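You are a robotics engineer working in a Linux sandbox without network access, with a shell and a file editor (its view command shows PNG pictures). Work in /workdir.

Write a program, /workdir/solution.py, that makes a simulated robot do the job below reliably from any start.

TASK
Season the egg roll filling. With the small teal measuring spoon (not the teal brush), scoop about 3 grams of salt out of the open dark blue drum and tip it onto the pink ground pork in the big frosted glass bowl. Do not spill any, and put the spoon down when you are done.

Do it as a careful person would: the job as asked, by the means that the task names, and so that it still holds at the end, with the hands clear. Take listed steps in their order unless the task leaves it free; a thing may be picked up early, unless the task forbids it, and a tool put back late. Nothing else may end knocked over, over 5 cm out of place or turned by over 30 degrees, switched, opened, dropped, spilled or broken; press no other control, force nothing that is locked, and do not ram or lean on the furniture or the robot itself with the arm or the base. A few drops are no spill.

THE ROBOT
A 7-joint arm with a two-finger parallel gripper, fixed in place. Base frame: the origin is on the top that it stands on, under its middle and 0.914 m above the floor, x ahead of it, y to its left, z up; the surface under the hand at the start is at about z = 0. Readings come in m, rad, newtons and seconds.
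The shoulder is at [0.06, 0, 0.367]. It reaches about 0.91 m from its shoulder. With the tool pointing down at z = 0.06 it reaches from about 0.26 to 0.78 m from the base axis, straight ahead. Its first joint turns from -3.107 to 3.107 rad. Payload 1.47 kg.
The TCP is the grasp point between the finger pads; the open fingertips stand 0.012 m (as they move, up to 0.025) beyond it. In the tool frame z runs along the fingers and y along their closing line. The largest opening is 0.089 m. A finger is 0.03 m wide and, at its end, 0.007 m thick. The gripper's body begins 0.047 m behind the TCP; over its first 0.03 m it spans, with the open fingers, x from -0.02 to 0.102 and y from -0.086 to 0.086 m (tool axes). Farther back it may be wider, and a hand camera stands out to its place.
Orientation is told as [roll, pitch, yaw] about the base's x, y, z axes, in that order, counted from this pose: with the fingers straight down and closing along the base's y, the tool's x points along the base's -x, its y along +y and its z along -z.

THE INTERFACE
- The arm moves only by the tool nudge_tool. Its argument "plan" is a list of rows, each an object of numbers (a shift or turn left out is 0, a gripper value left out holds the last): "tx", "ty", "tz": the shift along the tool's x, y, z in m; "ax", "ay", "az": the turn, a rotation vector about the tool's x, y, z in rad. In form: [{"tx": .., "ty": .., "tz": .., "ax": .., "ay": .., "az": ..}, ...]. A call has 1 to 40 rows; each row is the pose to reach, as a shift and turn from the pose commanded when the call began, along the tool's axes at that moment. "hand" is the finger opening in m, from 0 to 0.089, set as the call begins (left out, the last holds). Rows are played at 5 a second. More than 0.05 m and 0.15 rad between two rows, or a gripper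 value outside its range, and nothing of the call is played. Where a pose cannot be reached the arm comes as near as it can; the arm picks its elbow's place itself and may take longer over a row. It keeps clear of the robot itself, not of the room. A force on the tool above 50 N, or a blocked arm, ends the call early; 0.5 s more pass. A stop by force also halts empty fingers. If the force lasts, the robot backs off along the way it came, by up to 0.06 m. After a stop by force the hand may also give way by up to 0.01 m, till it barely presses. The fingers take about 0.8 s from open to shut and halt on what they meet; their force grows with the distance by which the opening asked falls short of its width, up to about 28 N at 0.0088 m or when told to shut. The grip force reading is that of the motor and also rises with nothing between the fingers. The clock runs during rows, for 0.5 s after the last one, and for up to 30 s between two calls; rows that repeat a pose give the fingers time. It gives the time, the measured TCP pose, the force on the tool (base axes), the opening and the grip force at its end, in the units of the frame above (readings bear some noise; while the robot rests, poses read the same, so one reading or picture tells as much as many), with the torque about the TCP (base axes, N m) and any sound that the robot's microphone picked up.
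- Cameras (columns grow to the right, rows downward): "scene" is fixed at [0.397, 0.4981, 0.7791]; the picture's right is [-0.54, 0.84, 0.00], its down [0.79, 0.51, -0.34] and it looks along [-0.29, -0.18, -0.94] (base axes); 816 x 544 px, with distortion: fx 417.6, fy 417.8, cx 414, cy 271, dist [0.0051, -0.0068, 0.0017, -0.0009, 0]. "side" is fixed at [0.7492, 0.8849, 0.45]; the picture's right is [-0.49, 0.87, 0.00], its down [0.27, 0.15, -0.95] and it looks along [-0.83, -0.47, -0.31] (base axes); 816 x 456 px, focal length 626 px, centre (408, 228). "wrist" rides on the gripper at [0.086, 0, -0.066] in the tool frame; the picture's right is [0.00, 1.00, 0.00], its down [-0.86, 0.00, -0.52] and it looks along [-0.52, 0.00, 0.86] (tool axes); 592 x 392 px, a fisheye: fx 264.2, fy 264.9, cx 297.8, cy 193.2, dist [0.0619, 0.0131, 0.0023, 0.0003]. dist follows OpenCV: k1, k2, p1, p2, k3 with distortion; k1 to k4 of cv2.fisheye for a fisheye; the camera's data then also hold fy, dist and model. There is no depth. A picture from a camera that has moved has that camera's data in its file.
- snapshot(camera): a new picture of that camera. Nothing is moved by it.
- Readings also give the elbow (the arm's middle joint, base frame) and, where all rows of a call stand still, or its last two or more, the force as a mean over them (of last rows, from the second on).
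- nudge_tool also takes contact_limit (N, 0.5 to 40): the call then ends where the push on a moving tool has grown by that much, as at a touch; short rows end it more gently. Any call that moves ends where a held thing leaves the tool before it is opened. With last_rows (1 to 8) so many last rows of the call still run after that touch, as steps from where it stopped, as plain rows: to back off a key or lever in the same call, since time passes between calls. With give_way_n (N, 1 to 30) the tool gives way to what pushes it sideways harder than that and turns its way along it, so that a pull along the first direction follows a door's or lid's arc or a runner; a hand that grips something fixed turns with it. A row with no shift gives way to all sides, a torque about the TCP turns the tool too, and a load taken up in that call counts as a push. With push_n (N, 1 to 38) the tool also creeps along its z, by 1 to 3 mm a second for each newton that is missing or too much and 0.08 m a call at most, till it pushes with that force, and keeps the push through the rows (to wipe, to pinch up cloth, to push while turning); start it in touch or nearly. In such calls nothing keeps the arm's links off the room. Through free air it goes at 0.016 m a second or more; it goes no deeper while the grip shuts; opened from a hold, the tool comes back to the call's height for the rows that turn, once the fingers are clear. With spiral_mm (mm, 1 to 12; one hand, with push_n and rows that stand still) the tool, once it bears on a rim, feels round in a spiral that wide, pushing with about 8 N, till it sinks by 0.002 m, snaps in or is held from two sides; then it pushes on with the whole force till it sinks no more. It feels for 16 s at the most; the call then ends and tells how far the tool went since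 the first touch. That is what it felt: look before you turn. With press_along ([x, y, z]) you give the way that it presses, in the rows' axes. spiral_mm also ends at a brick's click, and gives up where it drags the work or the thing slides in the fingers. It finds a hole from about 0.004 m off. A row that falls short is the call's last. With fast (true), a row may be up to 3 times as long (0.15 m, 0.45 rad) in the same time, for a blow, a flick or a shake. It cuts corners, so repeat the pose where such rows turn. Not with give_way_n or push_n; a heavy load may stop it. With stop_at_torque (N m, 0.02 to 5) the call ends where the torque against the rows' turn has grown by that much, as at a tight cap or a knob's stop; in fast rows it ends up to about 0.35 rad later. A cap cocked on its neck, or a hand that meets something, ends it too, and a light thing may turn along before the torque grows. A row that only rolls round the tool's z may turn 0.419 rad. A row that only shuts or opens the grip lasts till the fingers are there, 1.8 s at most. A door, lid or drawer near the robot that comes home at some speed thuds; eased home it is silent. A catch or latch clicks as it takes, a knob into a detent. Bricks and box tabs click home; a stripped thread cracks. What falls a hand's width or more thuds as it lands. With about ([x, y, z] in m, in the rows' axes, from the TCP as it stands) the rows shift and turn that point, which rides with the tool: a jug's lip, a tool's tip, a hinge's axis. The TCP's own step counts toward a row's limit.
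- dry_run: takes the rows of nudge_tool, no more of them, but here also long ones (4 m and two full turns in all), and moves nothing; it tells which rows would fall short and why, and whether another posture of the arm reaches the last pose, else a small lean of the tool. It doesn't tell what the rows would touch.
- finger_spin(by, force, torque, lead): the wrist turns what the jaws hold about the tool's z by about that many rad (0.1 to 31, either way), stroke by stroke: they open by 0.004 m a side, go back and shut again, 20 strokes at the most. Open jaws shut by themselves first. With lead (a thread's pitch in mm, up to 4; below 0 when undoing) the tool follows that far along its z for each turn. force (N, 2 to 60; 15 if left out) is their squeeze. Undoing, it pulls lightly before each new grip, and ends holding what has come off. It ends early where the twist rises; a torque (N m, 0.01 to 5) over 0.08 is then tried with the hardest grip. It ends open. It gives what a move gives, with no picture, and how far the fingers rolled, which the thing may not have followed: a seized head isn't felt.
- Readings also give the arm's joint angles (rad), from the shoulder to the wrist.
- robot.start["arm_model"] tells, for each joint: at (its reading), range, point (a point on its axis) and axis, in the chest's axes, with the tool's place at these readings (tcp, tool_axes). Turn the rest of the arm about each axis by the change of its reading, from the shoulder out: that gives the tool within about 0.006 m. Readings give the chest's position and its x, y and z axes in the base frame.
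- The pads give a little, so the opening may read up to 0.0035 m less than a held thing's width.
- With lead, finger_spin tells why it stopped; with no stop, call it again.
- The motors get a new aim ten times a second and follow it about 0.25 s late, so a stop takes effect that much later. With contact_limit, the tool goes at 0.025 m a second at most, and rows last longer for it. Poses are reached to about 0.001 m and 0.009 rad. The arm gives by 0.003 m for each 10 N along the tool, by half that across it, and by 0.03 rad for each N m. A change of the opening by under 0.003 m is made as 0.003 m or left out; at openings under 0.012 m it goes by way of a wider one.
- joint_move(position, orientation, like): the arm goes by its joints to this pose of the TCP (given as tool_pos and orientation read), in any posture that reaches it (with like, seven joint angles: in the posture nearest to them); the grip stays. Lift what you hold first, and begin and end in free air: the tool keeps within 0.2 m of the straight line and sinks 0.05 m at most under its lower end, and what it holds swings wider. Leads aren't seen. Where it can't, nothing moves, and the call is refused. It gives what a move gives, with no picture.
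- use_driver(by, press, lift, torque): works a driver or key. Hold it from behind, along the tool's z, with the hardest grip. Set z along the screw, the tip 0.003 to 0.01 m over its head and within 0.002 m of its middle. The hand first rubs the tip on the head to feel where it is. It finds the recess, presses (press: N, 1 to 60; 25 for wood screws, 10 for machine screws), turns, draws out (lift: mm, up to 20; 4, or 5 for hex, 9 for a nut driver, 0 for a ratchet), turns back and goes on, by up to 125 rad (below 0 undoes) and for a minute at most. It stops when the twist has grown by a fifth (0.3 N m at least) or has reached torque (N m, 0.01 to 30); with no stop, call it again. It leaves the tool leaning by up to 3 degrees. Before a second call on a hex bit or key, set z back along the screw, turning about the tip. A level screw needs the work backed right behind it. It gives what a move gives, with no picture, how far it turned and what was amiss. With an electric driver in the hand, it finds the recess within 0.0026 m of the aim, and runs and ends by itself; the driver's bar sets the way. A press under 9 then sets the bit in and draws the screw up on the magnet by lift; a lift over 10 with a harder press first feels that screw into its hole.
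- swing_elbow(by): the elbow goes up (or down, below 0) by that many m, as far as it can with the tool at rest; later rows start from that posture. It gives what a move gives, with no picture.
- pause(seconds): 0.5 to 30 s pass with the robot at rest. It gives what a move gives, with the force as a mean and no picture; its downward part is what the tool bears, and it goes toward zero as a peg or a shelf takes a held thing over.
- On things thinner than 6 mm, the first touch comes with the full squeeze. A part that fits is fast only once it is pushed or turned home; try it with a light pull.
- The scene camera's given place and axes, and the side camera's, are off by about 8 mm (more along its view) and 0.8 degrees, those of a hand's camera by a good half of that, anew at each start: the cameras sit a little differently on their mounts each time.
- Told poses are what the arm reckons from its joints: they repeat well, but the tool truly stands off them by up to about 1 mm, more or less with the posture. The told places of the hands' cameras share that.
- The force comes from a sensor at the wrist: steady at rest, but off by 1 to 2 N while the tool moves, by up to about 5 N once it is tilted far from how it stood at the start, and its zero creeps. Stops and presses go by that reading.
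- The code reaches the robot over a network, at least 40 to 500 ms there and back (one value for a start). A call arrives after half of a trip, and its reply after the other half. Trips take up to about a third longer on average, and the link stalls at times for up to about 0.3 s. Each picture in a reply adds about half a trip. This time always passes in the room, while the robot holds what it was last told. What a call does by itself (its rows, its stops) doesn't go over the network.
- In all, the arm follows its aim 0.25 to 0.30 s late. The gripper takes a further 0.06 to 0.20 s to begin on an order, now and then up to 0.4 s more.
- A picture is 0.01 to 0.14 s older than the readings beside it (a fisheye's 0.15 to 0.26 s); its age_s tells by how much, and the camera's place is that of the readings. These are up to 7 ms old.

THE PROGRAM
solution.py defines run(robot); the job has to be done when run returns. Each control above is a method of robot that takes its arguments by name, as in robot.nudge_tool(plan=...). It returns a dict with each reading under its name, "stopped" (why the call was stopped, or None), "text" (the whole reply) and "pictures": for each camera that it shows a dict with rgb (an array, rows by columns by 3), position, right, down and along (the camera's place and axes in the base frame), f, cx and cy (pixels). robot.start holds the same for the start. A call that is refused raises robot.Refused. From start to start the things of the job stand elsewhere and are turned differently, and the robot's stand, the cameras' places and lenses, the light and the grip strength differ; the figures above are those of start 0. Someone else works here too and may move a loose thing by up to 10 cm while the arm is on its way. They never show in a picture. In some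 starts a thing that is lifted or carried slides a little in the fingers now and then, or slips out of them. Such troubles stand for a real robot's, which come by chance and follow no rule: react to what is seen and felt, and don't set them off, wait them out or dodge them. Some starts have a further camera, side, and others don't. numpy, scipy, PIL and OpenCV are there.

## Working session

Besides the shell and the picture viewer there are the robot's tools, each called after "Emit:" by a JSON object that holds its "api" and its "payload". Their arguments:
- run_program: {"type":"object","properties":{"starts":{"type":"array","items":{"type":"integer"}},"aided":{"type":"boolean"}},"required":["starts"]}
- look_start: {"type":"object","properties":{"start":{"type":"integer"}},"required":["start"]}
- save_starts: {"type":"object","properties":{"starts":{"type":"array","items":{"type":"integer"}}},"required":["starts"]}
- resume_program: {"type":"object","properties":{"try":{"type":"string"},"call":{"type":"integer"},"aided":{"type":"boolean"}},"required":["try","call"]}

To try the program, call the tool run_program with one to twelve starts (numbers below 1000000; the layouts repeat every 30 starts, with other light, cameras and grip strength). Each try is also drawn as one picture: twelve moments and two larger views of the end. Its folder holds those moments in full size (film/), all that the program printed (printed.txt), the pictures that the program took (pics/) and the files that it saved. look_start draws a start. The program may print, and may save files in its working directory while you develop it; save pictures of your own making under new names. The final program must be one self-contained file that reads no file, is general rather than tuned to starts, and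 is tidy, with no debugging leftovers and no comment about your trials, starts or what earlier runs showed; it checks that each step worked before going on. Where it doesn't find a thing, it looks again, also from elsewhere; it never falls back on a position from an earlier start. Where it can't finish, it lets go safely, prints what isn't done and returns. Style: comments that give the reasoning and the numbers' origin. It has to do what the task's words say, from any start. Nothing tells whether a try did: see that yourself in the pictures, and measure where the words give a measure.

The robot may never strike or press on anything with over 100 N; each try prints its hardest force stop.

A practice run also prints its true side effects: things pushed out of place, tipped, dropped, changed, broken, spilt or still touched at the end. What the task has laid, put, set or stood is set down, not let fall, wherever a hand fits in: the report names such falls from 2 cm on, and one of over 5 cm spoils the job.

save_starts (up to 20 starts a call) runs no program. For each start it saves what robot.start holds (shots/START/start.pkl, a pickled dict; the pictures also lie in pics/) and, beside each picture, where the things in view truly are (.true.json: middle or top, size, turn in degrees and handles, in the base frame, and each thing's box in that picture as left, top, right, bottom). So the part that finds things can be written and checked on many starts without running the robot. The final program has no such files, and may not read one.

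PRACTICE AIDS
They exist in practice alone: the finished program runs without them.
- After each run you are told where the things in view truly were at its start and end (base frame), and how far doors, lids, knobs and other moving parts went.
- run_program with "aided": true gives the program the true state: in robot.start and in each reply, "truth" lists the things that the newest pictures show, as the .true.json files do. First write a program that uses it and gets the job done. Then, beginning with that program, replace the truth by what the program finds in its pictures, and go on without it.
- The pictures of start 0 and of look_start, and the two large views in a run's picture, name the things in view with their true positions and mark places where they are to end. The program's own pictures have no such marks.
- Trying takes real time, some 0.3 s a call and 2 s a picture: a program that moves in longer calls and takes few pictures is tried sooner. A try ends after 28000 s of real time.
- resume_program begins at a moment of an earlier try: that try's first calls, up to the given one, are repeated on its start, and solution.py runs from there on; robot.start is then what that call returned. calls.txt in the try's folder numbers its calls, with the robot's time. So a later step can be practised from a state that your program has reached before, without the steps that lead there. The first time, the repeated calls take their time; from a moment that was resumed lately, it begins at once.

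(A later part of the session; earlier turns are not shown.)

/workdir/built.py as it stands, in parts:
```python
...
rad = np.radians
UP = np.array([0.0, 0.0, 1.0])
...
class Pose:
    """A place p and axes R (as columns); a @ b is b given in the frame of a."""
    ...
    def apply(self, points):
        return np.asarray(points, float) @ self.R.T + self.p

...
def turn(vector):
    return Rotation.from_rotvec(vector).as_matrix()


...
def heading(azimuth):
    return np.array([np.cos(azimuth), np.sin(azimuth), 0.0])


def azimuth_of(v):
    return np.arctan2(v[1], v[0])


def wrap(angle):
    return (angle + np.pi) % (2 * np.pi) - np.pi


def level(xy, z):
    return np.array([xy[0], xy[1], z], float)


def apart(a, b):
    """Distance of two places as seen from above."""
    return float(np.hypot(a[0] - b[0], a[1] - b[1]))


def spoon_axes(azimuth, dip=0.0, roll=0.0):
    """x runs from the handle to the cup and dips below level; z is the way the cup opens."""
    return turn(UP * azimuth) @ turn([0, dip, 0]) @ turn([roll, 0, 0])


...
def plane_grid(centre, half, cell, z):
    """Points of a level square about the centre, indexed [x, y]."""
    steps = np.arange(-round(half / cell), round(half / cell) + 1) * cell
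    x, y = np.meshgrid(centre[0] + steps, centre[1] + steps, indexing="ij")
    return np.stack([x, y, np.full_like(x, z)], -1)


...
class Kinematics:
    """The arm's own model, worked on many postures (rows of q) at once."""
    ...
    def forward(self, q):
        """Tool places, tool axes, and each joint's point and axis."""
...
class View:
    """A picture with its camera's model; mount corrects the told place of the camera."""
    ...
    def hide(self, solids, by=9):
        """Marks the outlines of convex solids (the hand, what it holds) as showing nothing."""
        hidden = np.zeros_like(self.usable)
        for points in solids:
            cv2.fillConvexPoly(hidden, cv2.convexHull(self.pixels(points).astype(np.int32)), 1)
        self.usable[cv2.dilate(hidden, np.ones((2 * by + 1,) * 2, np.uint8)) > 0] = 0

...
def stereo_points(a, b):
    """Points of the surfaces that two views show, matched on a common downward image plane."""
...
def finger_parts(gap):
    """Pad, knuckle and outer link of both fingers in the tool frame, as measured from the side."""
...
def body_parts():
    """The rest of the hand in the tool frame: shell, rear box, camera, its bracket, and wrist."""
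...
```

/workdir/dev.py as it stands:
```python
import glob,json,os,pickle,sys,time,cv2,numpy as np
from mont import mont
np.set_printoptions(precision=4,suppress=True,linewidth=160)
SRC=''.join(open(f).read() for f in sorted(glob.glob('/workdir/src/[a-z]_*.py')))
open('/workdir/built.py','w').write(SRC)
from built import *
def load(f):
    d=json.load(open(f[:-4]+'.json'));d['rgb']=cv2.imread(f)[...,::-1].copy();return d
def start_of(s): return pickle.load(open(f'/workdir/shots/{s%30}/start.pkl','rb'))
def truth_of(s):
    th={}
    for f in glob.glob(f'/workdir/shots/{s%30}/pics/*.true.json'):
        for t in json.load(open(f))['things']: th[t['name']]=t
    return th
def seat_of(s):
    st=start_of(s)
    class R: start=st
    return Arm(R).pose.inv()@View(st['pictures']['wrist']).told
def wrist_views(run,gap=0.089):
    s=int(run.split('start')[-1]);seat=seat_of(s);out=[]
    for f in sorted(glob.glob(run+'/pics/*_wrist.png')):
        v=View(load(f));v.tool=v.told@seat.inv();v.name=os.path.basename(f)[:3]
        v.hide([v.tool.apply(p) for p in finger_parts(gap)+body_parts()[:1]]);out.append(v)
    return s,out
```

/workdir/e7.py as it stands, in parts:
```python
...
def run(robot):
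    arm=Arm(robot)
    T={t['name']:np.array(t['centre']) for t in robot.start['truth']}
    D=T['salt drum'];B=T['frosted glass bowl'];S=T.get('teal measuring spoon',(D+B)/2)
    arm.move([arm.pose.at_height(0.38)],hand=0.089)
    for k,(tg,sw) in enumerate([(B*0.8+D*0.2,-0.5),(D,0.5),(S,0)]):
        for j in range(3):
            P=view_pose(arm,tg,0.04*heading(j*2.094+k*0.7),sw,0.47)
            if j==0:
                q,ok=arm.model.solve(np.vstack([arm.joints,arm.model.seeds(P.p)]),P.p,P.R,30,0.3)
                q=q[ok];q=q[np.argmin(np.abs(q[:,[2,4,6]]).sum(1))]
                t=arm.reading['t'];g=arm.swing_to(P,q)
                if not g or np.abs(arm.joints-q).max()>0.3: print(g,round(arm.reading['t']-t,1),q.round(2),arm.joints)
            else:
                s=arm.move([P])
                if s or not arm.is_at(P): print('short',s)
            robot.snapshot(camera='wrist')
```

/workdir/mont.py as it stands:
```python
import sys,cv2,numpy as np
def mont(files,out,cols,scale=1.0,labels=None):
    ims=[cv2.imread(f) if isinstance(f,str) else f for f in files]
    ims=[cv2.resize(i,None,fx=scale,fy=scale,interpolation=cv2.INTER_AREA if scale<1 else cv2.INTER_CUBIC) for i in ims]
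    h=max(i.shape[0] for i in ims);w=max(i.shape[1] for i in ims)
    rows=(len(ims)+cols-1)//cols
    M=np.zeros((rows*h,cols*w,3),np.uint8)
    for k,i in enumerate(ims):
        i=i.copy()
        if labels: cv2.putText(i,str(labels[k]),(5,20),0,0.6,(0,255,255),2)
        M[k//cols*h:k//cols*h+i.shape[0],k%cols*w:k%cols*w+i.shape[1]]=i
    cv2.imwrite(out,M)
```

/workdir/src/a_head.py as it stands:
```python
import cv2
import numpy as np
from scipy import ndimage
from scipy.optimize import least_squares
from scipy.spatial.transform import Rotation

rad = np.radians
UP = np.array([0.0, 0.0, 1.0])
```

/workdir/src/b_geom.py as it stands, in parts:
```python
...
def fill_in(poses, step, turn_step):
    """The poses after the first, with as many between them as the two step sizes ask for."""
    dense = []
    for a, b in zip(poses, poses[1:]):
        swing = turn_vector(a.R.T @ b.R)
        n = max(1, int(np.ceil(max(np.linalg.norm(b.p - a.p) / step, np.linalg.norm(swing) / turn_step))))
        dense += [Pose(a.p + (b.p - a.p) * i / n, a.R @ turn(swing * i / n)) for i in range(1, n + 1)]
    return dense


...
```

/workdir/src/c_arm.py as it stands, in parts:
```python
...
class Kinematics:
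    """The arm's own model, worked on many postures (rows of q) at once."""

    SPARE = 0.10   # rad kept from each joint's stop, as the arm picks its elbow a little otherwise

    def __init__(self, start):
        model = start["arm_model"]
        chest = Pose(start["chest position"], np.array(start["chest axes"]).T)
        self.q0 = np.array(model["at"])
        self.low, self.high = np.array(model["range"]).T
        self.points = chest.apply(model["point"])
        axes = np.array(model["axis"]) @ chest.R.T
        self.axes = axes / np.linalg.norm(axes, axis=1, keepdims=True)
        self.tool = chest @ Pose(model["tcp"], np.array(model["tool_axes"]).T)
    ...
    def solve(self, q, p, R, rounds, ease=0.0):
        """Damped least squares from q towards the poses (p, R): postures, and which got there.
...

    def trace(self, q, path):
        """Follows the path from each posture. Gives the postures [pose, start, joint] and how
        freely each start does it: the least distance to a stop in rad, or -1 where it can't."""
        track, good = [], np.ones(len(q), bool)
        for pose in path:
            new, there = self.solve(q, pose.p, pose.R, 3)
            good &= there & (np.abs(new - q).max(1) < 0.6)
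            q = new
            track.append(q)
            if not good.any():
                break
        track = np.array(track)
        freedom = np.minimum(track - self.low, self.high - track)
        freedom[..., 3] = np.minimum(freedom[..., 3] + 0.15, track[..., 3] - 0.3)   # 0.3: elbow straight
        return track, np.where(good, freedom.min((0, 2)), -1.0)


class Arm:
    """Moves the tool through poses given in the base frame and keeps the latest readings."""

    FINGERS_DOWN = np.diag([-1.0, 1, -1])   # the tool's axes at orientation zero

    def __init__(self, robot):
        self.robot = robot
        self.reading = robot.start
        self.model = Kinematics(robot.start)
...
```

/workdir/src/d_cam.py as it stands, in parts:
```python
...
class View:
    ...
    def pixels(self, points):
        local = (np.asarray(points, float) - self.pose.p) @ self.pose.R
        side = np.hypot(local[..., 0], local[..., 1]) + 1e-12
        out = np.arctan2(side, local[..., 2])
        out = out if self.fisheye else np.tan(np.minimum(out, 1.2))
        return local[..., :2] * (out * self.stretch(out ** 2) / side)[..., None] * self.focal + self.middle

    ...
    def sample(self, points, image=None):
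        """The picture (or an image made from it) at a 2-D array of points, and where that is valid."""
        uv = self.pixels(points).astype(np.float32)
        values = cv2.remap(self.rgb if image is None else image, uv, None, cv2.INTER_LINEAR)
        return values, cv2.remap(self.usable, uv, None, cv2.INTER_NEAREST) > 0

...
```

View /workdir/v/a.png

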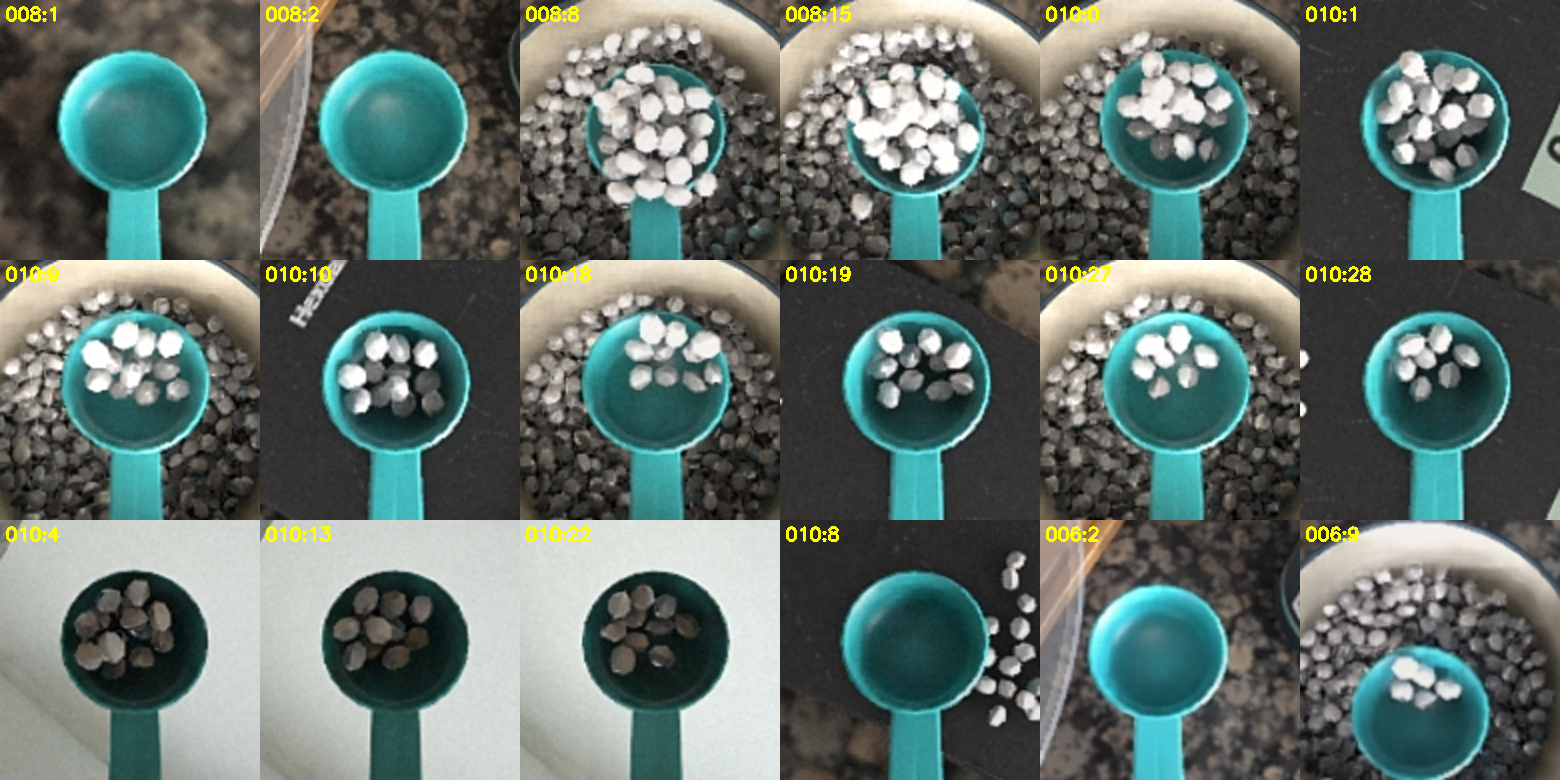

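View /workdir/v/b.png

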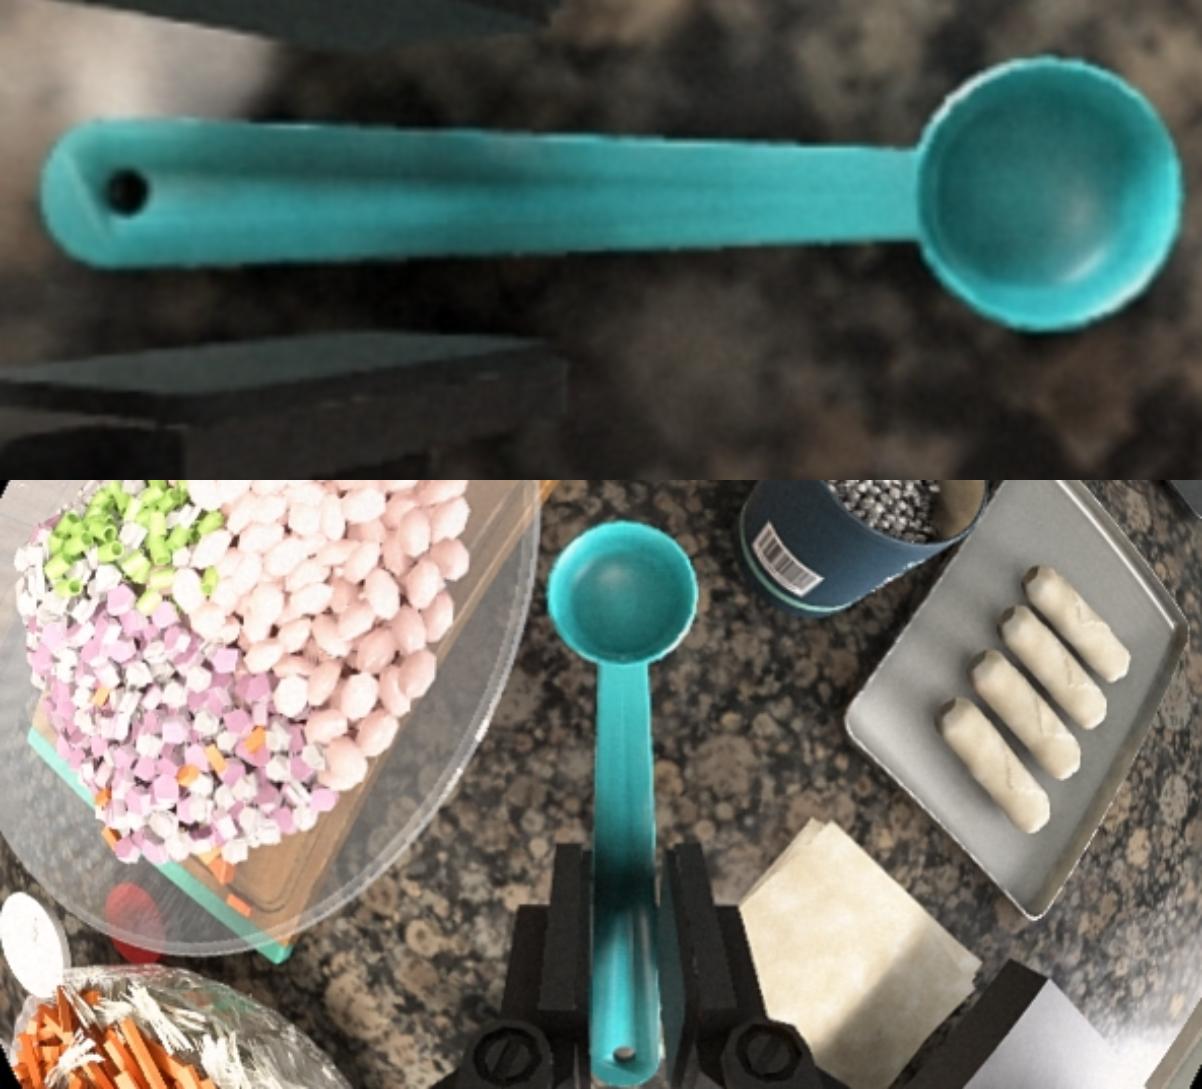

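```bash
cd /workdir && sed -i '/align.x = x/d' src/d_cam.py && cat > src/f_spoon.py <<'E'


# The spoon's frame: origin in the middle of the cup's rim, axes as in spoon_axes. The sizes are
# measured in close pictures; the handle's top lies in the plane of the rim.
CUP_RADIUS, CUP_DEPTH, HANDLE_END = 0.0155, 0.0125, 0.1145
REST_DIP = rad(-5)   # lying on the counter, it rests on the cup's bottom and the handle's end


def handle_width(back):
    return np.interp(back, (0.015, 0.106), (0.0104, 0.0166))


def spoon_outline():
    """Points round the spoon's edge in its own frame, in order."""
    cup = [CUP_RADIUS * heading(a) for a in rad(np.arange(-150, 151, 10))]
    side = [[-back, handle_width(back) / 2, 0] for back in np.linspace(0.018, 0.102, 15)]
    end = [[-0.1062, 0, 0] + 0.0083 * heading(a) for a in rad(np.arange(90, 271, 20))]
    return np.vstack([cup, side, end, np.multiply(side[::-1], [1, -1, 1])])


OUTLINE = spoon_outline()
SPOON_BODY = np.vstack([OUTLINE[::2], OUTLINE[:31:3] * 0.7 - UP * 0.009, [-UP * CUP_DEPTH]])


# ------------------------------------------------------------------ seeing the spoon

def teal(view):
    """How far red lies below green and blue, in grey levels and as a share of the brightness.

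    The spoon has a share of about 0.7, or 0.3 through the glass; grey things have about 0."""
    r, g, b = cv2.GaussianBlur(view.rgb.astype(np.float32), (0, 0), 0.7).transpose(2, 0, 1)
    excess = np.minimum(g, b) - r
    return excess, excess / (np.maximum(g, b) + 12)


def teal_edge_distance(view):
    """Pixels from the edge of teal things, below zero inside. The edge lies at half the excess."""
    excess, share = teal(view)
    strong = np.where(share > 0.22, excess, 0)
    inside = (excess > 0.45 * cv2.dilate(strong, np.ones((5, 5)))) & (cv2.dilate(strong, np.ones((3, 3))) > 12)
    inside = ndimage.binary_fill_holes(inside)
    signed = ndimage.distance_transform_edt(~inside) - ndimage.distance_transform_edt(inside)
    return ndimage.gaussian_filter(signed - 0.5 * np.sign(signed), 0.7)


def fit_spoon(views, guess, slack):
    """Moves the spoon's outline onto the teal edges in the views.

    slack is how far it may be off the guess, along and about its own axes. Gives the pose and,
    for each view, the share of the outline in sight that lies on an edge."""
    fields = [teal_edge_distance(view) for view in views]
    seen = [view.sample(guess.apply(OUTLINE)[None])[1][0] for view in views]

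    def pose_at(x):
        return guess @ Pose(x[:3] * slack[:3], turn(x[3:] * slack[3:]))

    def misses(x):
        points = pose_at(x).apply(OUTLINE)
        return [ndimage.map_coordinates(field, view.pixels(points[ok]).T[::-1], order=1, mode="nearest")
                for view, field, ok in zip(views, fields, seen)]

    def cost(x, scale):
        miss = np.concatenate(misses(x))
        return np.concatenate([miss / np.hypot(1, miss / scale), x])   # hidden stretches stop pulling

    x = np.zeros(6)
    for scale in (12, 4, 1.2):   # px
        x = least_squares(cost, x, args=(scale,), diff_step=None, x_scale=1.0, max_nfev=30).x
    return pose_at(x), np.array([(np.abs(m) < 1.3).sum() / max(len(m), 0.6 * len(OUTLINE)) for m in misses(x)])


def spoon_shapes(view, z):
    """Poses at the height z where the view shows a teal patch of about the spoon's shape."""
    cell, half = 0.002, 0.075
    excess, share = teal(view)
    grid = plane_grid(view.pose.p, 0.7, cell, z)
    flat, valid = view.sample(grid, np.where(share > 0.18, excess, 0).astype(np.float32))
    flat *= valid
    patches, count = ndimage.label(flat > 25)
    found = []
    for index in range(1, count + 1):
        spots, weights = grid[patches == index], flat[patches == index]
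        if not 0.0007 < len(spots) * cell ** 2 < 0.005:   # m2; the spoon covers 0.002
            continue
        middle = spots.mean(0)
        long_way = azimuth_of(np.linalg.svd(spots - middle, full_matrices=False)[2][0])
        near = view.sample(plane_grid(middle, half + 0.04, cell, z), excess)[0].clip(0, np.median(weights))
        best = (0, None)
        for azimuth in np.add.outer([0, np.pi], rad(np.arange(-6, 7, 3))).ravel() + long_way:
            shape = np.zeros((2 * round(half / cell) + 1,) * 2, np.uint8)
            edge = ((OUTLINE + [0.05, 0, 0]) @ spoon_axes(azimuth).T)[:, 1::-1] / cell + len(shape) // 2
            cv2.fillPoly(shape, [np.rint(edge * 16).astype(np.int32)], 255, cv2.LINE_AA, 4)
            fit = cv2.matchTemplate(near, shape.astype(np.float32), cv2.TM_CCOEFF_NORMED)
            shift = (np.array(np.unravel_index(fit.argmax(), fit.shape)) - len(fit) // 2) * cell
            if fit.max() > best[0]:
                cup = level(middle[:2] + shift, z) + 0.05 * heading(azimuth)
                best = (fit.max(), Pose(cup, spoon_axes(azimuth, REST_DIP)))
        if best[0] > 0.55:
            found.append(best)
    return found


def find_spoon(views, heights=(0.01,)):
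    """The pose of a spoon lying about level that at least two of the views agree on, or None.

    The brush is teal too, but has another outline and leans in its cup."""
    guesses = sorted((guess for view in views for z in heights for guess in spoon_shapes(view, z)),
                     key=lambda guess: -guess[0])
    tried, best = [], (0, None)
    for _, guess in guesses:
        if any(apart(guess.p, other.p) < 0.015 for other in tried) or len(tried) > 5:
            continue
        tried.append(guess)
        pose, shares = fit_spoon(views, guess, np.array([0.01, 0.01, 0.01, 0.01, 0.03, 0.1]))
        clear = [view for view, share in zip(views, shares) if share > 0.75]
        if len(clear) >= 2 and np.sort(shares)[-2:].sum() > best[0]:
            best = (np.sort(shares)[-2:].sum(), fit_spoon(clear, pose, np.array([0.01] * 4 + [0.03, 0.1]))[0])
    return best[1]
E
cat > t.py <<'E'
from dev import *
for s in (14,15,23,5):
    V=pickle.load(open(f'v/V{s}.pkl','rb'));T=truth_of(s);S=T['teal measuring spoon']
    az=rad(S['yaw']+180);c=np.array(S['centre'])+0.0495*heading(az)
    t=time.time()
    print([[(round(a,2),round(apart(p.p,c),3)) for a,p in spoon_shapes(v,0.01)] for v in V],time.time()-t)
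    for W in (V,V[1:4],V[4:7],V[7:]):
        t=time.time();P=find_spoon(W)
        if P: print(s,P.p-level(c,0),np.degrees(wrap(azimuth_of(P.R[:,0])-az)).round(1),np.degrees(np.arcsin(P.R[2,0])).round(1),fit_spoon(W,P,np.full(6,1e-4))[1].round(2),round(time.time()-t,1))
        else: print(s,None)
E
python t.py
```

```text
[[(np.float32(0.76), 0.187), (np.float32(0.91), 0.006), (np.float32(0.86), 0.559)], [(np.float32(0.68), 0.293), (np.float32(0.97), 0.002), (np.float32(0.79), 0.355), (np.float32(0.79), 0.422)], [(np.float32(0.64), 0.272), (np.float32(0.79), 0.346), (np.float32(0.97), 0.003), (np.float32(0.8), 0.471)], [(np.float32(0.69), 0.288), (np.float32(0.97), 0.001), (np.float32(0.82), 0.472), (np.float32(0.8), 0.357)], [(np.float32(0.97), 0.001), (np.float32(0.69), 0.304)], [(np.float32(0.75), 0.351), (np.float32(0.97), 0.001), (np.float32(0.77), 0.36)], [(np.float32(0.97), 0.001), (np.float32(0.73), 0.29)], [(np.float32(0.79), 0.307), (np.float32(0.76), 0.415), (np.float32(0.97), 0.001), (np.float32(0.73), 0.413), (np.float32(0.56), 0.115)], [(np.float32(0.84), 0.313), (np.float32(0.77), 0.344), (np.float32(0.98), 0.001), (np.float32(0.76), 0.548)], [(np.float32(0.83), 0.329), (np.float32(0.98), 0.001)]] 0.7361702919006348
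14 [-0.0012 -0.0003  0.0133] -0.1 5.6 [0.92 1.   1.   1.   1.   1.   1.   1.   1.   1.  ] 3.4
14 [-0.0009 -0.0006  0.0129] -0.0 6.1 [1. 1. 1.] 1.1
14 [-0.0012 -0.0003  0.0134] -0.0 4.7 [1. 1. 1.] 1.0
14 [-0.0012 -0.0003  0.0134] -0.1 4.7 [1. 1. 1.] 1.1
[[(np.float32(0.98), 0.001), (np.float32(0.74), 0.306), (np.float32(0.57), 0.097), (np.float32(0.86), 0.151)], [(np.float32(0.57), 0.391), (np.float32(0.97), 0.0), (np.float32(0.85), 0.235)], [(np.float32(0.96), 0.002), (np.float32(0.85), 0.237)], [(np.float32(0.97), 0.001), (np.float32(0.87), 0.24)], [(np.float32(0.87), 0.426), (np.float32(0.97), 0.001), (np.float32(0.76), 0.203)], [(np.float32(0.86), 0.408), (np.float32(0.97), 0.001), (np.float32(0.75), 0.125)], [(np.float32(0.88), 0.414), (np.float32(0.97), 0.001)], [(np.float32(0.97), 0.001), (np.float32(0.86), 0.172)], [(np.float32(0.74), 0.375), (np.float32(0.83), 0.436), (np.float32(0.97), 0.001), (np.float32(0.78), 0.147)], [(np.float32(0.78), 0.392), (np.float32(0.85), 0.485), (np.float32(0.98), 0.001), (np.float32(0.73), 0.228)]] 0.7302024364471436
15 [-0.001  -0.0005  0.0131] 0.5 4.5 [0.99 0.93 0.89 1.   1.   1.   1.   1.   1.   1.  ] 3.4
15 [-0.0016  0.0002  0.0153] 0.6 4.8 [0.92 0.89 1.  ] 0.7
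15 [-0.0007 -0.0006  0.0144] 0.4 4.6 [1. 1. 1.] 1.0
15 [-0.001  -0.0004  0.015 ] 0.5 4.5 [1. 1. 1.] 1.1
[[(np.float32(0.95), 0.003), (np.float32(0.83), 0.416), (np.float32(0.84), 0.611)], [(np.float32(0.92), 0.003), (np.float32(0.84), 0.483), (np.float32(0.86), 0.578)], [(np.float32(0.95), 0.002), (np.float32(0.59), 0.116), (np.float32(0.84), 0.453), (np.float32(0.87), 0.572)], [(np.float32(0.94), 0.002), (np.float32(0.6), 0.132), (np.float32(0.82), 0.402), (np.float32(0.86), 0.576), (np.float32(0.84), 0.405)], [(np.float32(0.85), 0.18), (np.float32(0.69), 0.29), (np.float32(0.8), 0.558)], [(np.float32(0.95), 0.002), (np.float32(0.87), 0.189), (np.float32(0.76), 0.367)], [(np.float32(0.85), 0.006), (np.float32(0.85), 0.194), (np.float32(0.74), 0.505)], [(np.float32(0.88), 0.002), (np.float32(0.68), 0.145), (np.float32(0.65), 0.417)], [(np.float32(0.97), 0.002), (np.float32(0.63), 0.137), (np.float32(0.58), 0.385)], [(np.float32(0.96), 0.003), (np.float32(0.68), 0.136), (np.float32(0.67), 0.397)]] 0.7340519428253174
23 [-0.002  -0.0007  0.0126] -0.2 3.9 [0.97 0.99 1.   1.   0.16 1.   0.77 0.79 1.   1.  ] 3.4
23 [ 0.0013 -0.0023  0.0166] -0.3 4.3 [0.99 0.99 1.  ] 1.1
23 [-0.0004 -0.0038  0.0165] 0.7 3.1 [0.19 1.   0.77] 1.0
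23 [-0.0007  0.0004  0.0174] -0.2 4.4 [0.79 1.   1.  ] 1.1
[[(np.float32(0.55), 0.289), (np.float32(0.82), 0.33)], [(np.float32(0.72), 0.206), (np.float32(0.93), 0.003), (np.float32(0.83), 0.365)], [(np.float32(0.57), 0.231), (np.float32(0.85), 0.365)], [(np.float32(0.68), 0.185), (np.float32(0.96), 0.004), (np.float32(0.86), 0.365)], [(np.float32(0.89), 0.221), (np.float32(0.96), 0.005), (np.float32(0.73), 0.36)], [(np.float32(0.88), 0.203), (np.float32(0.96), 0.004), (np.float32(0.71), 0.361)], [(np.float32(0.89), 0.203), (np.float32(0.97), 0.003)], [(np.float32(0.69), 0.168), (np.float32(0.92), 0.004), (np.float32(0.8), 0.364)], [(np.float32(0.82), 0.135), (np.float32(0.68), 0.148), (np.float32(0.98), 0.003), (np.float32(0.65), 0.285)], [(np.float32(0.75), 0.159), (np.float32(0.98), 0.003), (np.float32(0.57), 0.294), (np.float32(0.85), 0.329)]] 0.6053009033203125
5 [0.0033 0.0011 0.0129] -0.0 5.0 [0.   0.58 0.32 0.86 0.93 0.94 1.   0.89 1.   1.  ] 3.4
5 None
5 [0.0045 0.0008 0.0147] 0.1 4.8 [0.93 0.94 1.  ] 0.8
5 [0.0034 0.0009 0.0149] 0.1 5.2 [0.89 1.   1.  ] 1.2
```

```bash
cd /workdir && cat > src/g_room.py <<'E'


# ------------------------------------------------------------------ the counter and what is on it

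# Sizes of the two vessels, measured in stereo pictures; both rims are level circles.
DRUM_RADIUS, DRUM_TOP = 0.045, 0.128
BOWL_RADIUS, BOWL_TOP = 0.168, 0.141
FOOD_RADIUS, FOOD_TOP = 0.125, 0.115


def rim_near(views, guess, radius, z, half):
    """The middle of the level circle near the guess that the views' edges follow best, and how well.

    Each edge votes with its direction alone, so the faint rim of the glass counts like any other.
    At the rim's height only the rim falls in the same place in all views."""
    cell = radius / 45 if radius < 0.1 else 0.0015
    grid = plane_grid(guess, half + radius + 4 * cell, cell, z)
    votes, count = np.zeros(grid.shape[:2], complex), np.zeros(grid.shape[:2])
    for view in views:
        flat, valid = view.sample(grid, view.grey)
        light = np.log(flat + 10.0)
        slope = sum(ndimage.gaussian_filter(light, 1.0, order) * unit for order, unit in (((1, 0), 1), ((0, 1), 1j)))
        valid = ndimage.binary_erosion(valid, iterations=3, border_value=1)
        votes += valid * slope ** 2 / (np.abs(slope) ** 2 + 0.02 ** 2)
        count += valid
    votes /= np.maximum(count, 1)
    ring = plane_grid([0, 0], radius + 4 * cell, cell, 0) @ [1, 1j, 0]
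    weight = np.exp(-0.5 * ((np.abs(ring) - radius) / (1.2 * cell)) ** 2)
    fit = fftconvolve(votes, weight * np.exp(-2j * np.angle(ring)) / weight.sum(), "valid").real
    peak = np.unravel_index(fit.argmax(), fit.shape)
    return level(np.add(guess[:2], (np.array(peak) - len(fit) // 2) * cell), 0.0), fit.max()


class Room:
    """Heights over the counter, from stereo pairs, and how far any point is from what stands there."""

    CELL = 0.005

    def __init__(self, views_by_station, centre):
        self.views = [view for station in views_by_station for view in station]
        self.grid = plane_grid(centre, 1.1, self.CELL, 0.0)
        layers = [self.layer(a, b) for station in views_by_station for a, b in zip(station, station[1:] + station)]
        layers = -np.sort(-np.array(layers), 0)
        count = (layers > -1).sum(0)
        # A height counts when two pairs, and a third of all that saw the spot, reach it.
        self.heights = np.take_along_axis(layers, np.maximum(1, count // 3)[None], 0)[0]
        self.known = self.heights > -1

    def index(self, points):
        return (np.asarray(points)[..., :2] - self.grid[0, 0, :2]) / self.CELL

    def layer(self, a, b):
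        points = stereo_points(a, b)
        cells = np.rint(self.index(points)).astype(int)
        inside = ((cells >= 0) & (cells < len(self.grid))).all(1)
        tops = np.full(self.grid.shape[:2], -1, np.float32)
        np.maximum.at(tops, tuple(cells[inside].T), points[inside, 2])
        return tops

    def distances(self, place):
        return np.linalg.norm(self.grid[..., :2] - place[:2], axis=2)

    def share(self, inner, outer, low, high):
        """For each spot, the share of a ring about it that has heights between low and high."""
        ring = np.linalg.norm(plane_grid([0, 0], outer, self.CELL, 0), axis=2)
        ring = (ring >= inner) & (ring <= outer)
        return fftconvolve((self.heights > low) & (self.heights < high), ring / ring.sum(), "same")

    def peaks(self, score, least):
        tops = np.argwhere((score == ndimage.maximum_filter(score, 15)) & (score > least))
        return [self.grid[i, j] for i, j in sorted(tops, key=lambda ij: -score[tuple(ij)])[:4]]

    def nearest_views(self, place, count=6):
        return sorted(self.views, key=lambda view: apart(view.pose.p, place))[:count]

    def bowl_guesses(self):
        """Places with a wide heap of food just under the height of the bowl's rim."""
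        return self.peaks(self.share(0, FOOD_RADIUS - 0.01, 0.09, 0.15) - self.share(0, BOWL_RADIUS, 0.16, 1), 0.3)

    def drum_guesses(self):
        """Places with a small raised floor, the salt, that stand clear of other tall things."""
        return self.peaks(self.share(0, 0.035, 0.05, 0.135) - self.share(0.06, 0.08, 0.05, 1), 0.4)
E
sed -i 's/^from scipy.spatial.transform/from scipy.signal import fftconvolve\nfrom scipy.spatial.transform/' src/a_head.py
cat > t.py <<'E'
from dev import *
ims=[]
for s in (14,15,23,5):
    V=pickle.load(open(f'v/V{s}.pkl','rb'));T=truth_of(s);D=T['salt drum']['centre'];B=T['frosted glass bowl']['centre']
    for st in ([V[1:4]],[V[1:4],V[4:7],V[7:]]):
        R=Room(st,[0,0])
        for nm,gs,rr,z,c,h in (('bowl',R.bowl_guesses(),BOWL_RADIUS,BOWL_TOP,B,0.05),('drum',R.drum_guesses(),DRUM_RADIUS,DRUM_TOP,D,0.025)):
            o=[]
            for g in gs:
                p,f=rim_near(R.nearest_views(g),g,rr,z,h);o.append(f'{apart(g,c):.3f}->{apart(p,c):.4f} {f:.2f}')
            print(s,len(st),nm,o)
    z=R.heights;im=cv2.applyColorMap(np.clip(np.maximum(z+0.005,0)**0.6*600,0,255).astype(np.uint8),cv2.COLORMAP_TURBO);im[z==-1]=0
    i,j=R.index(np.add(D,B)/2).astype(int);ims.append(np.pad(im,((120,120),(120,120),(0,0)))[i:i+240,j:j+240])
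    print(np.percentile(z[R.distances(np.array(D))<0.03],[10,50,90]))
mont(ims,'v/a.png',4,1.6)
E
python t.py
```

```text
14 1 bowl ['0.026->0.0040 0.52', '0.028->0.0036 0.53']
14 1 drum ['0.008->0.0020 0.83', '0.441->0.4467 0.14', '0.360->0.3812 0.18', '0.373->0.3778 0.26']
14 3 bowl ['0.034->0.0035 0.59', '0.066->0.0103 0.22', '0.302->0.3224 0.12']
14 3 drum ['0.008->0.0020 0.76', '0.374->0.3455 0.18', '0.456->0.4669 0.11', '0.544->0.5515 0.28']
[0.0957 0.098  0.1001]
15 1 bowl ['0.015->0.0010 0.64', '0.015->0.0022 0.63']
15 1 drum ['0.005->0.0014 0.76', '0.374->0.3538 0.16', '0.372->0.3698 0.17', '0.557->0.5531 0.17']
15 3 bowl ['0.030->0.0011 0.66', '0.034->0.0010 0.67', '0.362->0.3355 0.10']
15 3 drum ['0.005->0.0014 0.67', '0.374->0.3538 0.17', '0.570->0.5941 0.10', '0.491->0.4695 0.12']
[0.0978 0.0989 0.1014]
23 1 bowl ['0.022->0.0029 0.64']
23 1 drum ['0.011->0.0010 0.76', '0.369->0.3565 0.16', '0.482->0.4900 0.17', '0.248->0.2296 0.16']
23 3 bowl ['0.037->0.0040 0.64', '0.581->0.6002 0.20', '0.308->0.3338 0.20']
23 3 drum ['0.010->0.0022 0.69', '0.369->0.3752 0.12', '0.718->0.7184 0.13', '0.532->0.5397 0.21']
[0.0974 0.0997 0.1019]
5 1 bowl ['0.022->0.0030 0.61']
5 1 drum ['0.007->0.0028 0.74', '0.369->0.3416 0.16', '0.369->0.3649 0.19', '0.558->0.5496 0.17']
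5 3 bowl ['0.022->0.0030 0.64', '0.340->0.3170 0.24', '0.390->0.3753 0.10']
5 3 drum ['0.010->0.0036 0.69', '0.369->0.3553 0.14', '0.736->0.7087 0.18', '0.417->0.4229 0.12']
[0.0978 0.0989 0.1014]
```

View /workdir/v/a.png

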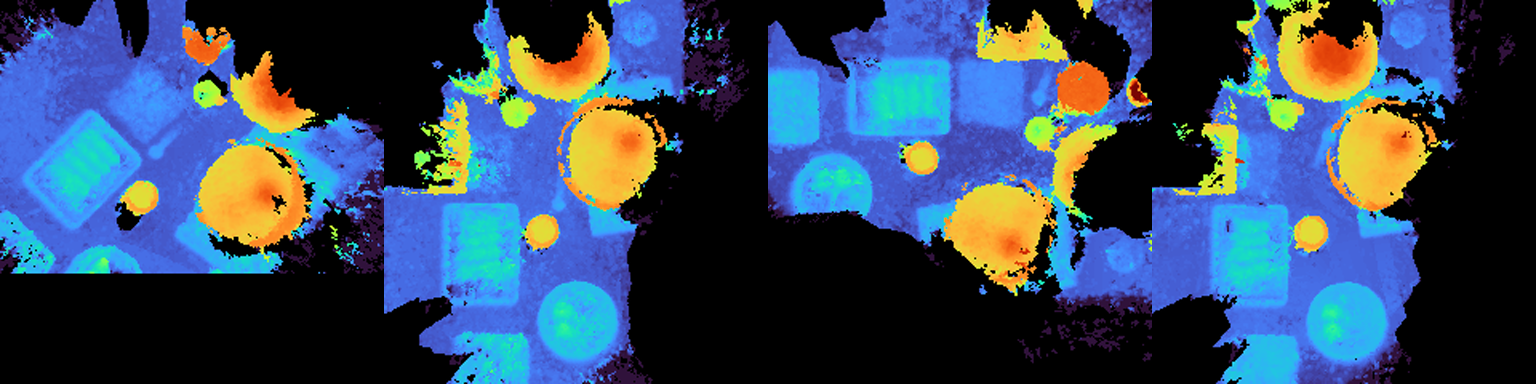

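```bash
cd /workdir && cat > t.py <<'E'
from dev import *
ims=[]
for s in range(30):
    st=start_of(s)
    if 'side' not in st['pictures']: continue
    v=View(st['pictures']['side']);B=np.array(truth_of(s)['frosted glass bowl']['centre'])*[1,1,0]
    d=B-v.pose.p;a=azimuth_of(d);u=heading(a-np.pi/2)
    r,z=np.meshgrid(np.arange(-0.22,0.22,0.001),np.arange(0.22,-0.06,-0.001))
    im,ok=v.sample(B+r[...,None]*u+z[...,None]*UP);im=im[...,::-1].copy()
    if ok.mean()<0.8: continue
    for zz,rr in zip((0.016,0.04,0.07,0.1,0.141),(0.075,0.105,0.13,0.148,0.168)):
        for sg in (-1,1): cv2.circle(im,(int(220+sg*rr*1000),int(220-zz*1000)),2,(0,0,255),-1)
    ims.append(im)
mont(ims[:6],'v/a.png',3,1.1)
E
python t.py
```

```text
(no output)
```

View /workdir/v/a.png

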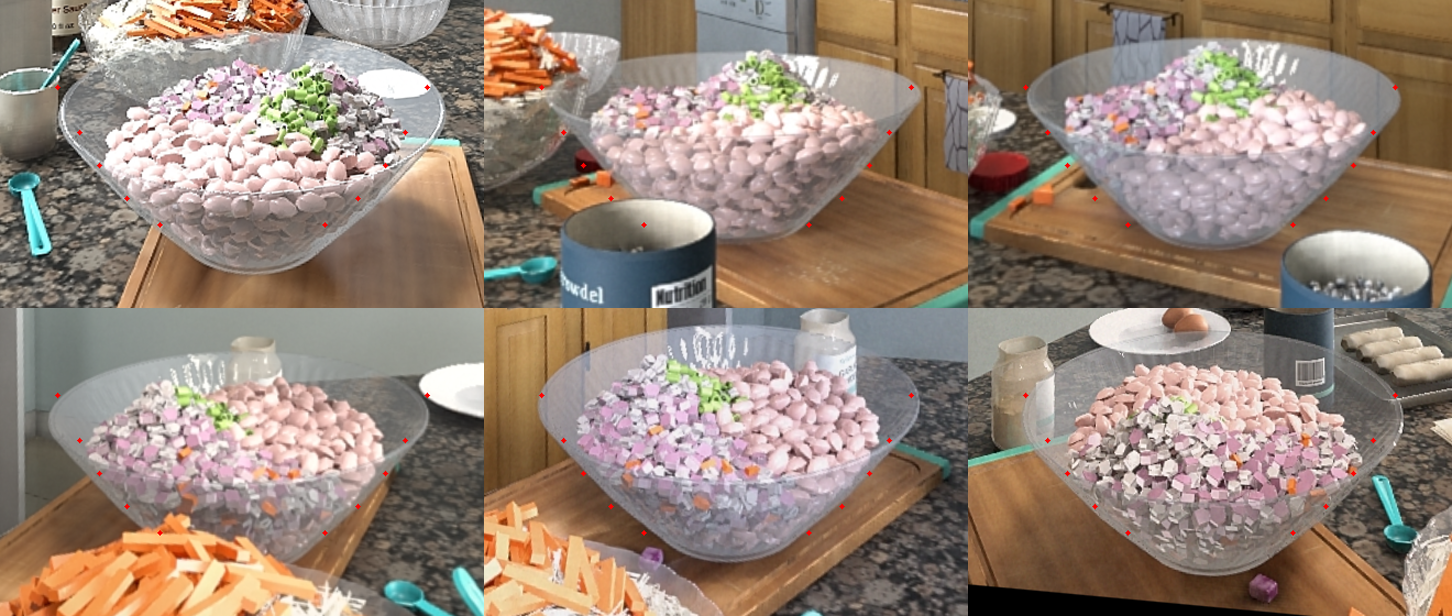

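```bash
cd /workdir && cat > t.py <<'E'
from dev import *
st=start_of(14);K=Kinematics(st)
print(K.low,K.high);p,R,pts,ax=K.forward(np.zeros((1,7)));print(p,pts[0],ax[0])
for s in range(30):
    T=truth_of(s)
    g=lambda n:(round(apart(T[n]['centre'],K.shoulder),2) if n in T else None)
    print((s,g('teal measuring spoon'),g('salt drum'),g('frosted glass bowl')),end=' ')
E
python t.py
```

```text
[-3.0543 -2.0246 -3.0543 -0.0524 -3.0543 -1.6581 -3.0543] [3.0543 2.0595 3.0543 3.1591 3.0543 3.1067 3.0543]
[[-0.0407 -0.      1.2493]] [[ 0.0603  0.      0.367 ]
 [ 0.0603  0.      0.367 ]
 [ 0.0604  0.0001  0.66  ]
 [ 0.1128  0.0001  0.66  ]
 [ 0.0353  0.      1.0025]
 [ 0.0353  0.      1.0025]
 [-0.0407  0.      1.0995]] [[ 0.      0.      1.    ]
 [-0.0004  1.      0.    ]
 [ 0.0001  0.      1.    ]
 [-0.0003  1.     -0.0001]
 [ 0.      0.0001  1.    ]
 [-0.0004  1.     -0.0001]
 [-0.      0.0001  1.    ]]
(0, 0.46, 0.5, 0.68) (1, 0.45, 0.5, 0.68) (2, 0.43, 0.5, 0.68) (3, 0.45, 0.43, 0.65) (4, 0.39, 0.45, 0.64) (5, 0.5, 0.5, 0.68) (6, 0.46, 0.45, 0.64) (7, 0.46, 0.5, 0.68) (8, 0.46, 0.5, 0.68) (9, 0.42, 0.5, 0.68) (10, 0.47, 0.5, 0.68) (11, 0.36, 0.45, 0.64) (12, 0.46, 0.45, 0.64) (13, 0.46, 0.45, 0.64) (14, 0.64, 0.83, 0.79) (15, 0.52, 0.5, 0.68) (16, 0.46, 0.5, 0.68) (17, 0.41, 0.45, 0.64) (18, 0.41, 0.45, 0.64) (19, 0.42, 0.5, 0.68) (20, 0.46, 0.45, 0.64) (21, 0.41, 0.47, 0.63) (22, 0.45, 0.5, 0.68) (23, 0.18, 0.51, 0.62) (24, 0.37, 0.45, 0.64) (25, 0.42, 0.45, 0.64) (26, 0.43, 0.45, 0.64) (27, 0.5, 0.5, 0.68) (28, 0.43, 0.45, 0.64) (29, 0.26, 0.47, 0.63) 
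```

```bash
cd /workdir && python - <<'E'
import re
p='src/b_geom.py';s=open(p).read()
s=s.replace('''        dense += [Pose(a.p + (b.p - a.p) * i / n, a.R @ turn(swing * i / n)) for i in range(1, n + 1)]
''','''        shares = np.arange(1, n + 1)[:, None] / n
        dense += map(Pose, a.p + shares * (b.p - a.p), a.R @ turn(shares * swing))
''')
open(p,'w').write(s)
p='src/c_arm.py';s=open(p).read()
a=s.index('    def trace(');b=s.index('class Arm:')
s=s[:a]+'''    def trace(self, q, paths):
        """Follows each path from its own posture. Gives the postures [step, path, joint] and how
        freely each path is done: the least distance to a stop in rad, or -1 where it can't be."""
        paths = [fill_in(path, 0.04, 0.2) for path in paths]
        track, good = [q], np.ones(len(q), bool)
        for step in range(max(map(len, paths))):
            going = np.flatnonzero(good & [step < len(path) for path in paths])
            if not len(going):
                break
            poses = [paths[i][step] for i in going]
            new, there = self.solve(q[going], np.array([a.p for a in poses]), np.array([a.R for a in poses]), 3)
            good[going] = there & (np.abs(new - q[going]).max(1) < 0.6)
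            q = q.copy()
            q[going] = new
            track.append(q)
        track = np.array(track)
        freedom = np.minimum(track - self.low, self.high - track)
        freedom[..., 3] = np.minimum(freedom[..., 3] + 0.15, track[..., 3] - self.STRAIGHT)
        # With the wrist stretched out, two joints share an axis and the arm's way is uncertain.
        freedom[..., 5] = np.minimum(freedom[..., 5], 0.15 + np.abs(track[..., 5]))
        return track, np.where(good, freedom[1:].min((0, 2), initial=9), -1.0)


'''+s[b:]
s=s.replace('''as the arm picks its elbow a little otherwise
''','''as the arm picks its elbow a little otherwise
    STRAIGHT = 0.40   # rad: the elbow's reading at the arm's full stretch
''')
open(p,'w').write(s)

p='src/g_room.py';s=open(p).read()
a=s.index('class Room:');b=s.index('    def distances(')
s=s[:a]+'''class Room:
    """Heights over the counter, from stereo pairs, and how far any point is from what stands there."""

    CELL = 0.005
    FLAT = 0.007   # m: the stereo heights of the bare counter stay under this

    def __init__(self, stations, centre):
        self.views = [view for station in stations for view in station]
        self.grid = plane_grid(centre, 1.25, self.CELL, 0.0)
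        clouds = [stereo_points(a, b) for station in stations for a, b in zip(station, station[1:] + station)]
        self.heights = self.tops(clouds)
        self.floor = self.tops([cloud[cloud[:, 2] < 0.035] for cloud in clouds])   # seen under overhangs too

    def index(self, points):
        return (np.asarray(points)[..., :2] - self.grid[0, 0, :2]) / self.CELL

    def tops(self, clouds):
        """The height that two clouds, and a third of all that saw the spot, reach; -1 where unseen."""
        layers = np.full((len(clouds),) + self.grid.shape[:2], -1, np.float32)
        for layer, points in zip(layers, clouds):
            cells = np.rint(self.index(points)).astype(int)
            inside = ((cells >= 0) & (cells < len(layer))).all(1)
            np.maximum.at(layer, tuple(cells[inside].T), points[inside, 2])
        rank = np.maximum(1, (layers > -1).sum(0) // 3)
        return np.take_along_axis(-np.sort(-layers, 0), rank[None], 0)[0]

'''+s[b:]
s+='''
    def salt_level(self, drum):
        return float(np.median(self.heights[(self.distances(drum) < 0.03) & (self.heights > 0)]))

    def take_out(self, spoon):
        """Clears the spoon from the map, down to what lies round it."""
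        covered = np.zeros(self.heights.shape, np.uint8)
        cv2.fillPoly(covered, [np.rint(self.index(spoon.apply(OUTLINE))[:, ::-1]).astype(np.int32)], 1)
        near = ndimage.distance_transform_edt(covered == 0) * self.CELL < 0.012
        for heights in (self.heights, self.floor):
            heights[near & (heights < spoon.p[2] + 0.008)] = max(spoon.p[2] - CUP_DEPTH - 0.004, 0)

    def carry_over(self, old, new, radius):
        """Follows a vessel that someone has moved."""
        spots = np.argwhere(self.distances(old) < radius + 0.012)
        tops = self.heights[tuple(spots.T)]
        self.heights[tuple(spots.T)] = 0.02
        moved = tuple((spots + np.rint((new - old)[:2] / self.CELL).astype(int)).T)
        self.heights[moved] = np.maximum(self.heights[moved], tops)

    def settle(self, bowl, drum, centre):
        """Works out the distance to the nearest thing, and to the edge of the bare counter.

        Stereo sees the glass badly, and the hand may have to reach under its rim. So the bowl
        goes in as a solid of its own, by its outline as seen from the side."""
        heights = self.heights.copy()
        under_rim = (self.distances(bowl) > FOOD_RADIUS) & (self.distances(bowl) < BOWL_RADIUS + 0.015)
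        heights[under_rim] = np.where(self.floor > -1, self.floor, 0.017)[under_rim]
        heights[self.distances(drum) < DRUM_RADIUS + self.CELL / 2] = DRUM_TOP
        self.bare = ndimage.distance_transform_edt(np.abs(heights) < self.FLAT - 0.002) * self.CELL
        # A small unseen patch is as high as its surroundings; a large one may hide anything.
        away, nearest = ndimage.distance_transform_edt(heights == -1, return_indices=True)
        guessed = ndimage.maximum_filter(heights, 3)[tuple(nearest)]
        heights = np.where(away == 0, heights, np.where(away * self.CELL < 0.04, guessed, 0.2))

        self.corner = np.maximum(np.rint(self.index(centre)).astype(int) - 125, 0)
        part = tuple(slice(first, first + 250) for first in self.corner)
        z = np.arange(0, 0.36, self.CELL)
        wall = np.interp(z, (0.016, 0.04, 0.07, 0.1, BOWL_TOP), (0.07, 0.1, 0.125, 0.146, BOWL_RADIUS))
        solid = (self.distances(bowl)[part][..., None] < wall) & (z < BOWL_TOP)
        solid |= (heights[part][..., None] > np.maximum(z - self.CELL / 2, self.FLAT))
        self.field = (ndimage.distance_transform_edt(~solid) * self.CELL).astype(np.float32)

    def clearance(self, points):
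        """Distance of each point from all that stands on the counter; the counter itself aside."""
        where = np.concatenate([self.index(points) - self.corner, points[..., 2:] / self.CELL], -1)
        inside = ndimage.map_coordinates(self.field, np.moveaxis(where, -1, 0), order=1, mode="nearest")
        return np.maximum(inside, points[..., 2] - 0.36)

    def bare_round(self, points):
        """How far the bare counter reaches round each point."""
        return ndimage.map_coordinates(self.bare, np.moveaxis(self.index(points), -1, 0), order=0)


def pork_spot(views, bowl):
    """The middle of the pork, and how evenly coloured a disc of 4 cm radius about it is.

    Colour casts and glare can make the pork white, so it is told from its neighbours: on the
    scale from green (scallion) to purple (onion) it lies in the middle, and it is the one wide,
    even patch there."""
    cell = 0.002
    grid = plane_grid(bowl, BOWL_RADIUS, cell, FOOD_TOP)
    food = np.linalg.norm(grid[..., :2] - bowl[:2], axis=2) < FOOD_RADIUS - 0.005
    odd, count = np.zeros(food.shape), np.zeros(food.shape)
    for view in views:
        flat, valid = view.sample(grid)
        if (valid & food).sum() < 0.7 * food.sum():
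            continue
        r, g, b = cv2.GaussianBlur(flat.astype(np.float32), (0, 0), 2).transpose(2, 0, 1)
        purple = (b - g + 0.2 * (r - g)) / (r + g + b + 30)
        off = np.abs(purple - np.median(purple[valid & food]))
        odd += valid * np.minimum(off / np.percentile(off[valid & food], 70), 1)
        count += valid
    odd = np.where(food & (count > 0), odd / np.maximum(count, 1), 1)
    disc = np.linalg.norm(plane_grid([0, 0], 0.05, cell, 0), axis=2) <= 0.05
    even = fftconvolve(1 - odd, disc / disc.sum(), "same")
    return grid[np.unravel_index(even.argmax(), even.shape)], even.max()
'''
open(p,'w').write(s)
E
cat > t.py <<'E'
from dev import *
ims=[]
for s in range(30):
    st=start_of(s);T=truth_of(s)['frosted glass bowl'];B=np.array(T['centre'])
    for c in ('scene','wrist'):
        v=View(st['pictures'][c])
        if c=='wrist':
            class R: start=st
            P=Arm(R).pose;v.hide([P.apply(p) for p in finger_parts(0.089)+body_parts()[:1]])
        p,e=pork_spot([v],B)
        if e>0.01:
            im,ok=v.sample(plane_grid(B,0.18,0.0025,0.115));im=im[...,::-1].copy()
            cv2.circle(im,tuple(np.rint((p-B)[1::-1]/0.0025+72).astype(int)),12,(255,0,0),1);cv2.putText(im,f'{s} {e:.2f}',(2,12),0,0.4,(0,255,255),1);ims.append(im)
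mont(ims,'v/a.png',10,1)
E
python t.py
```

```text
(no output)
```

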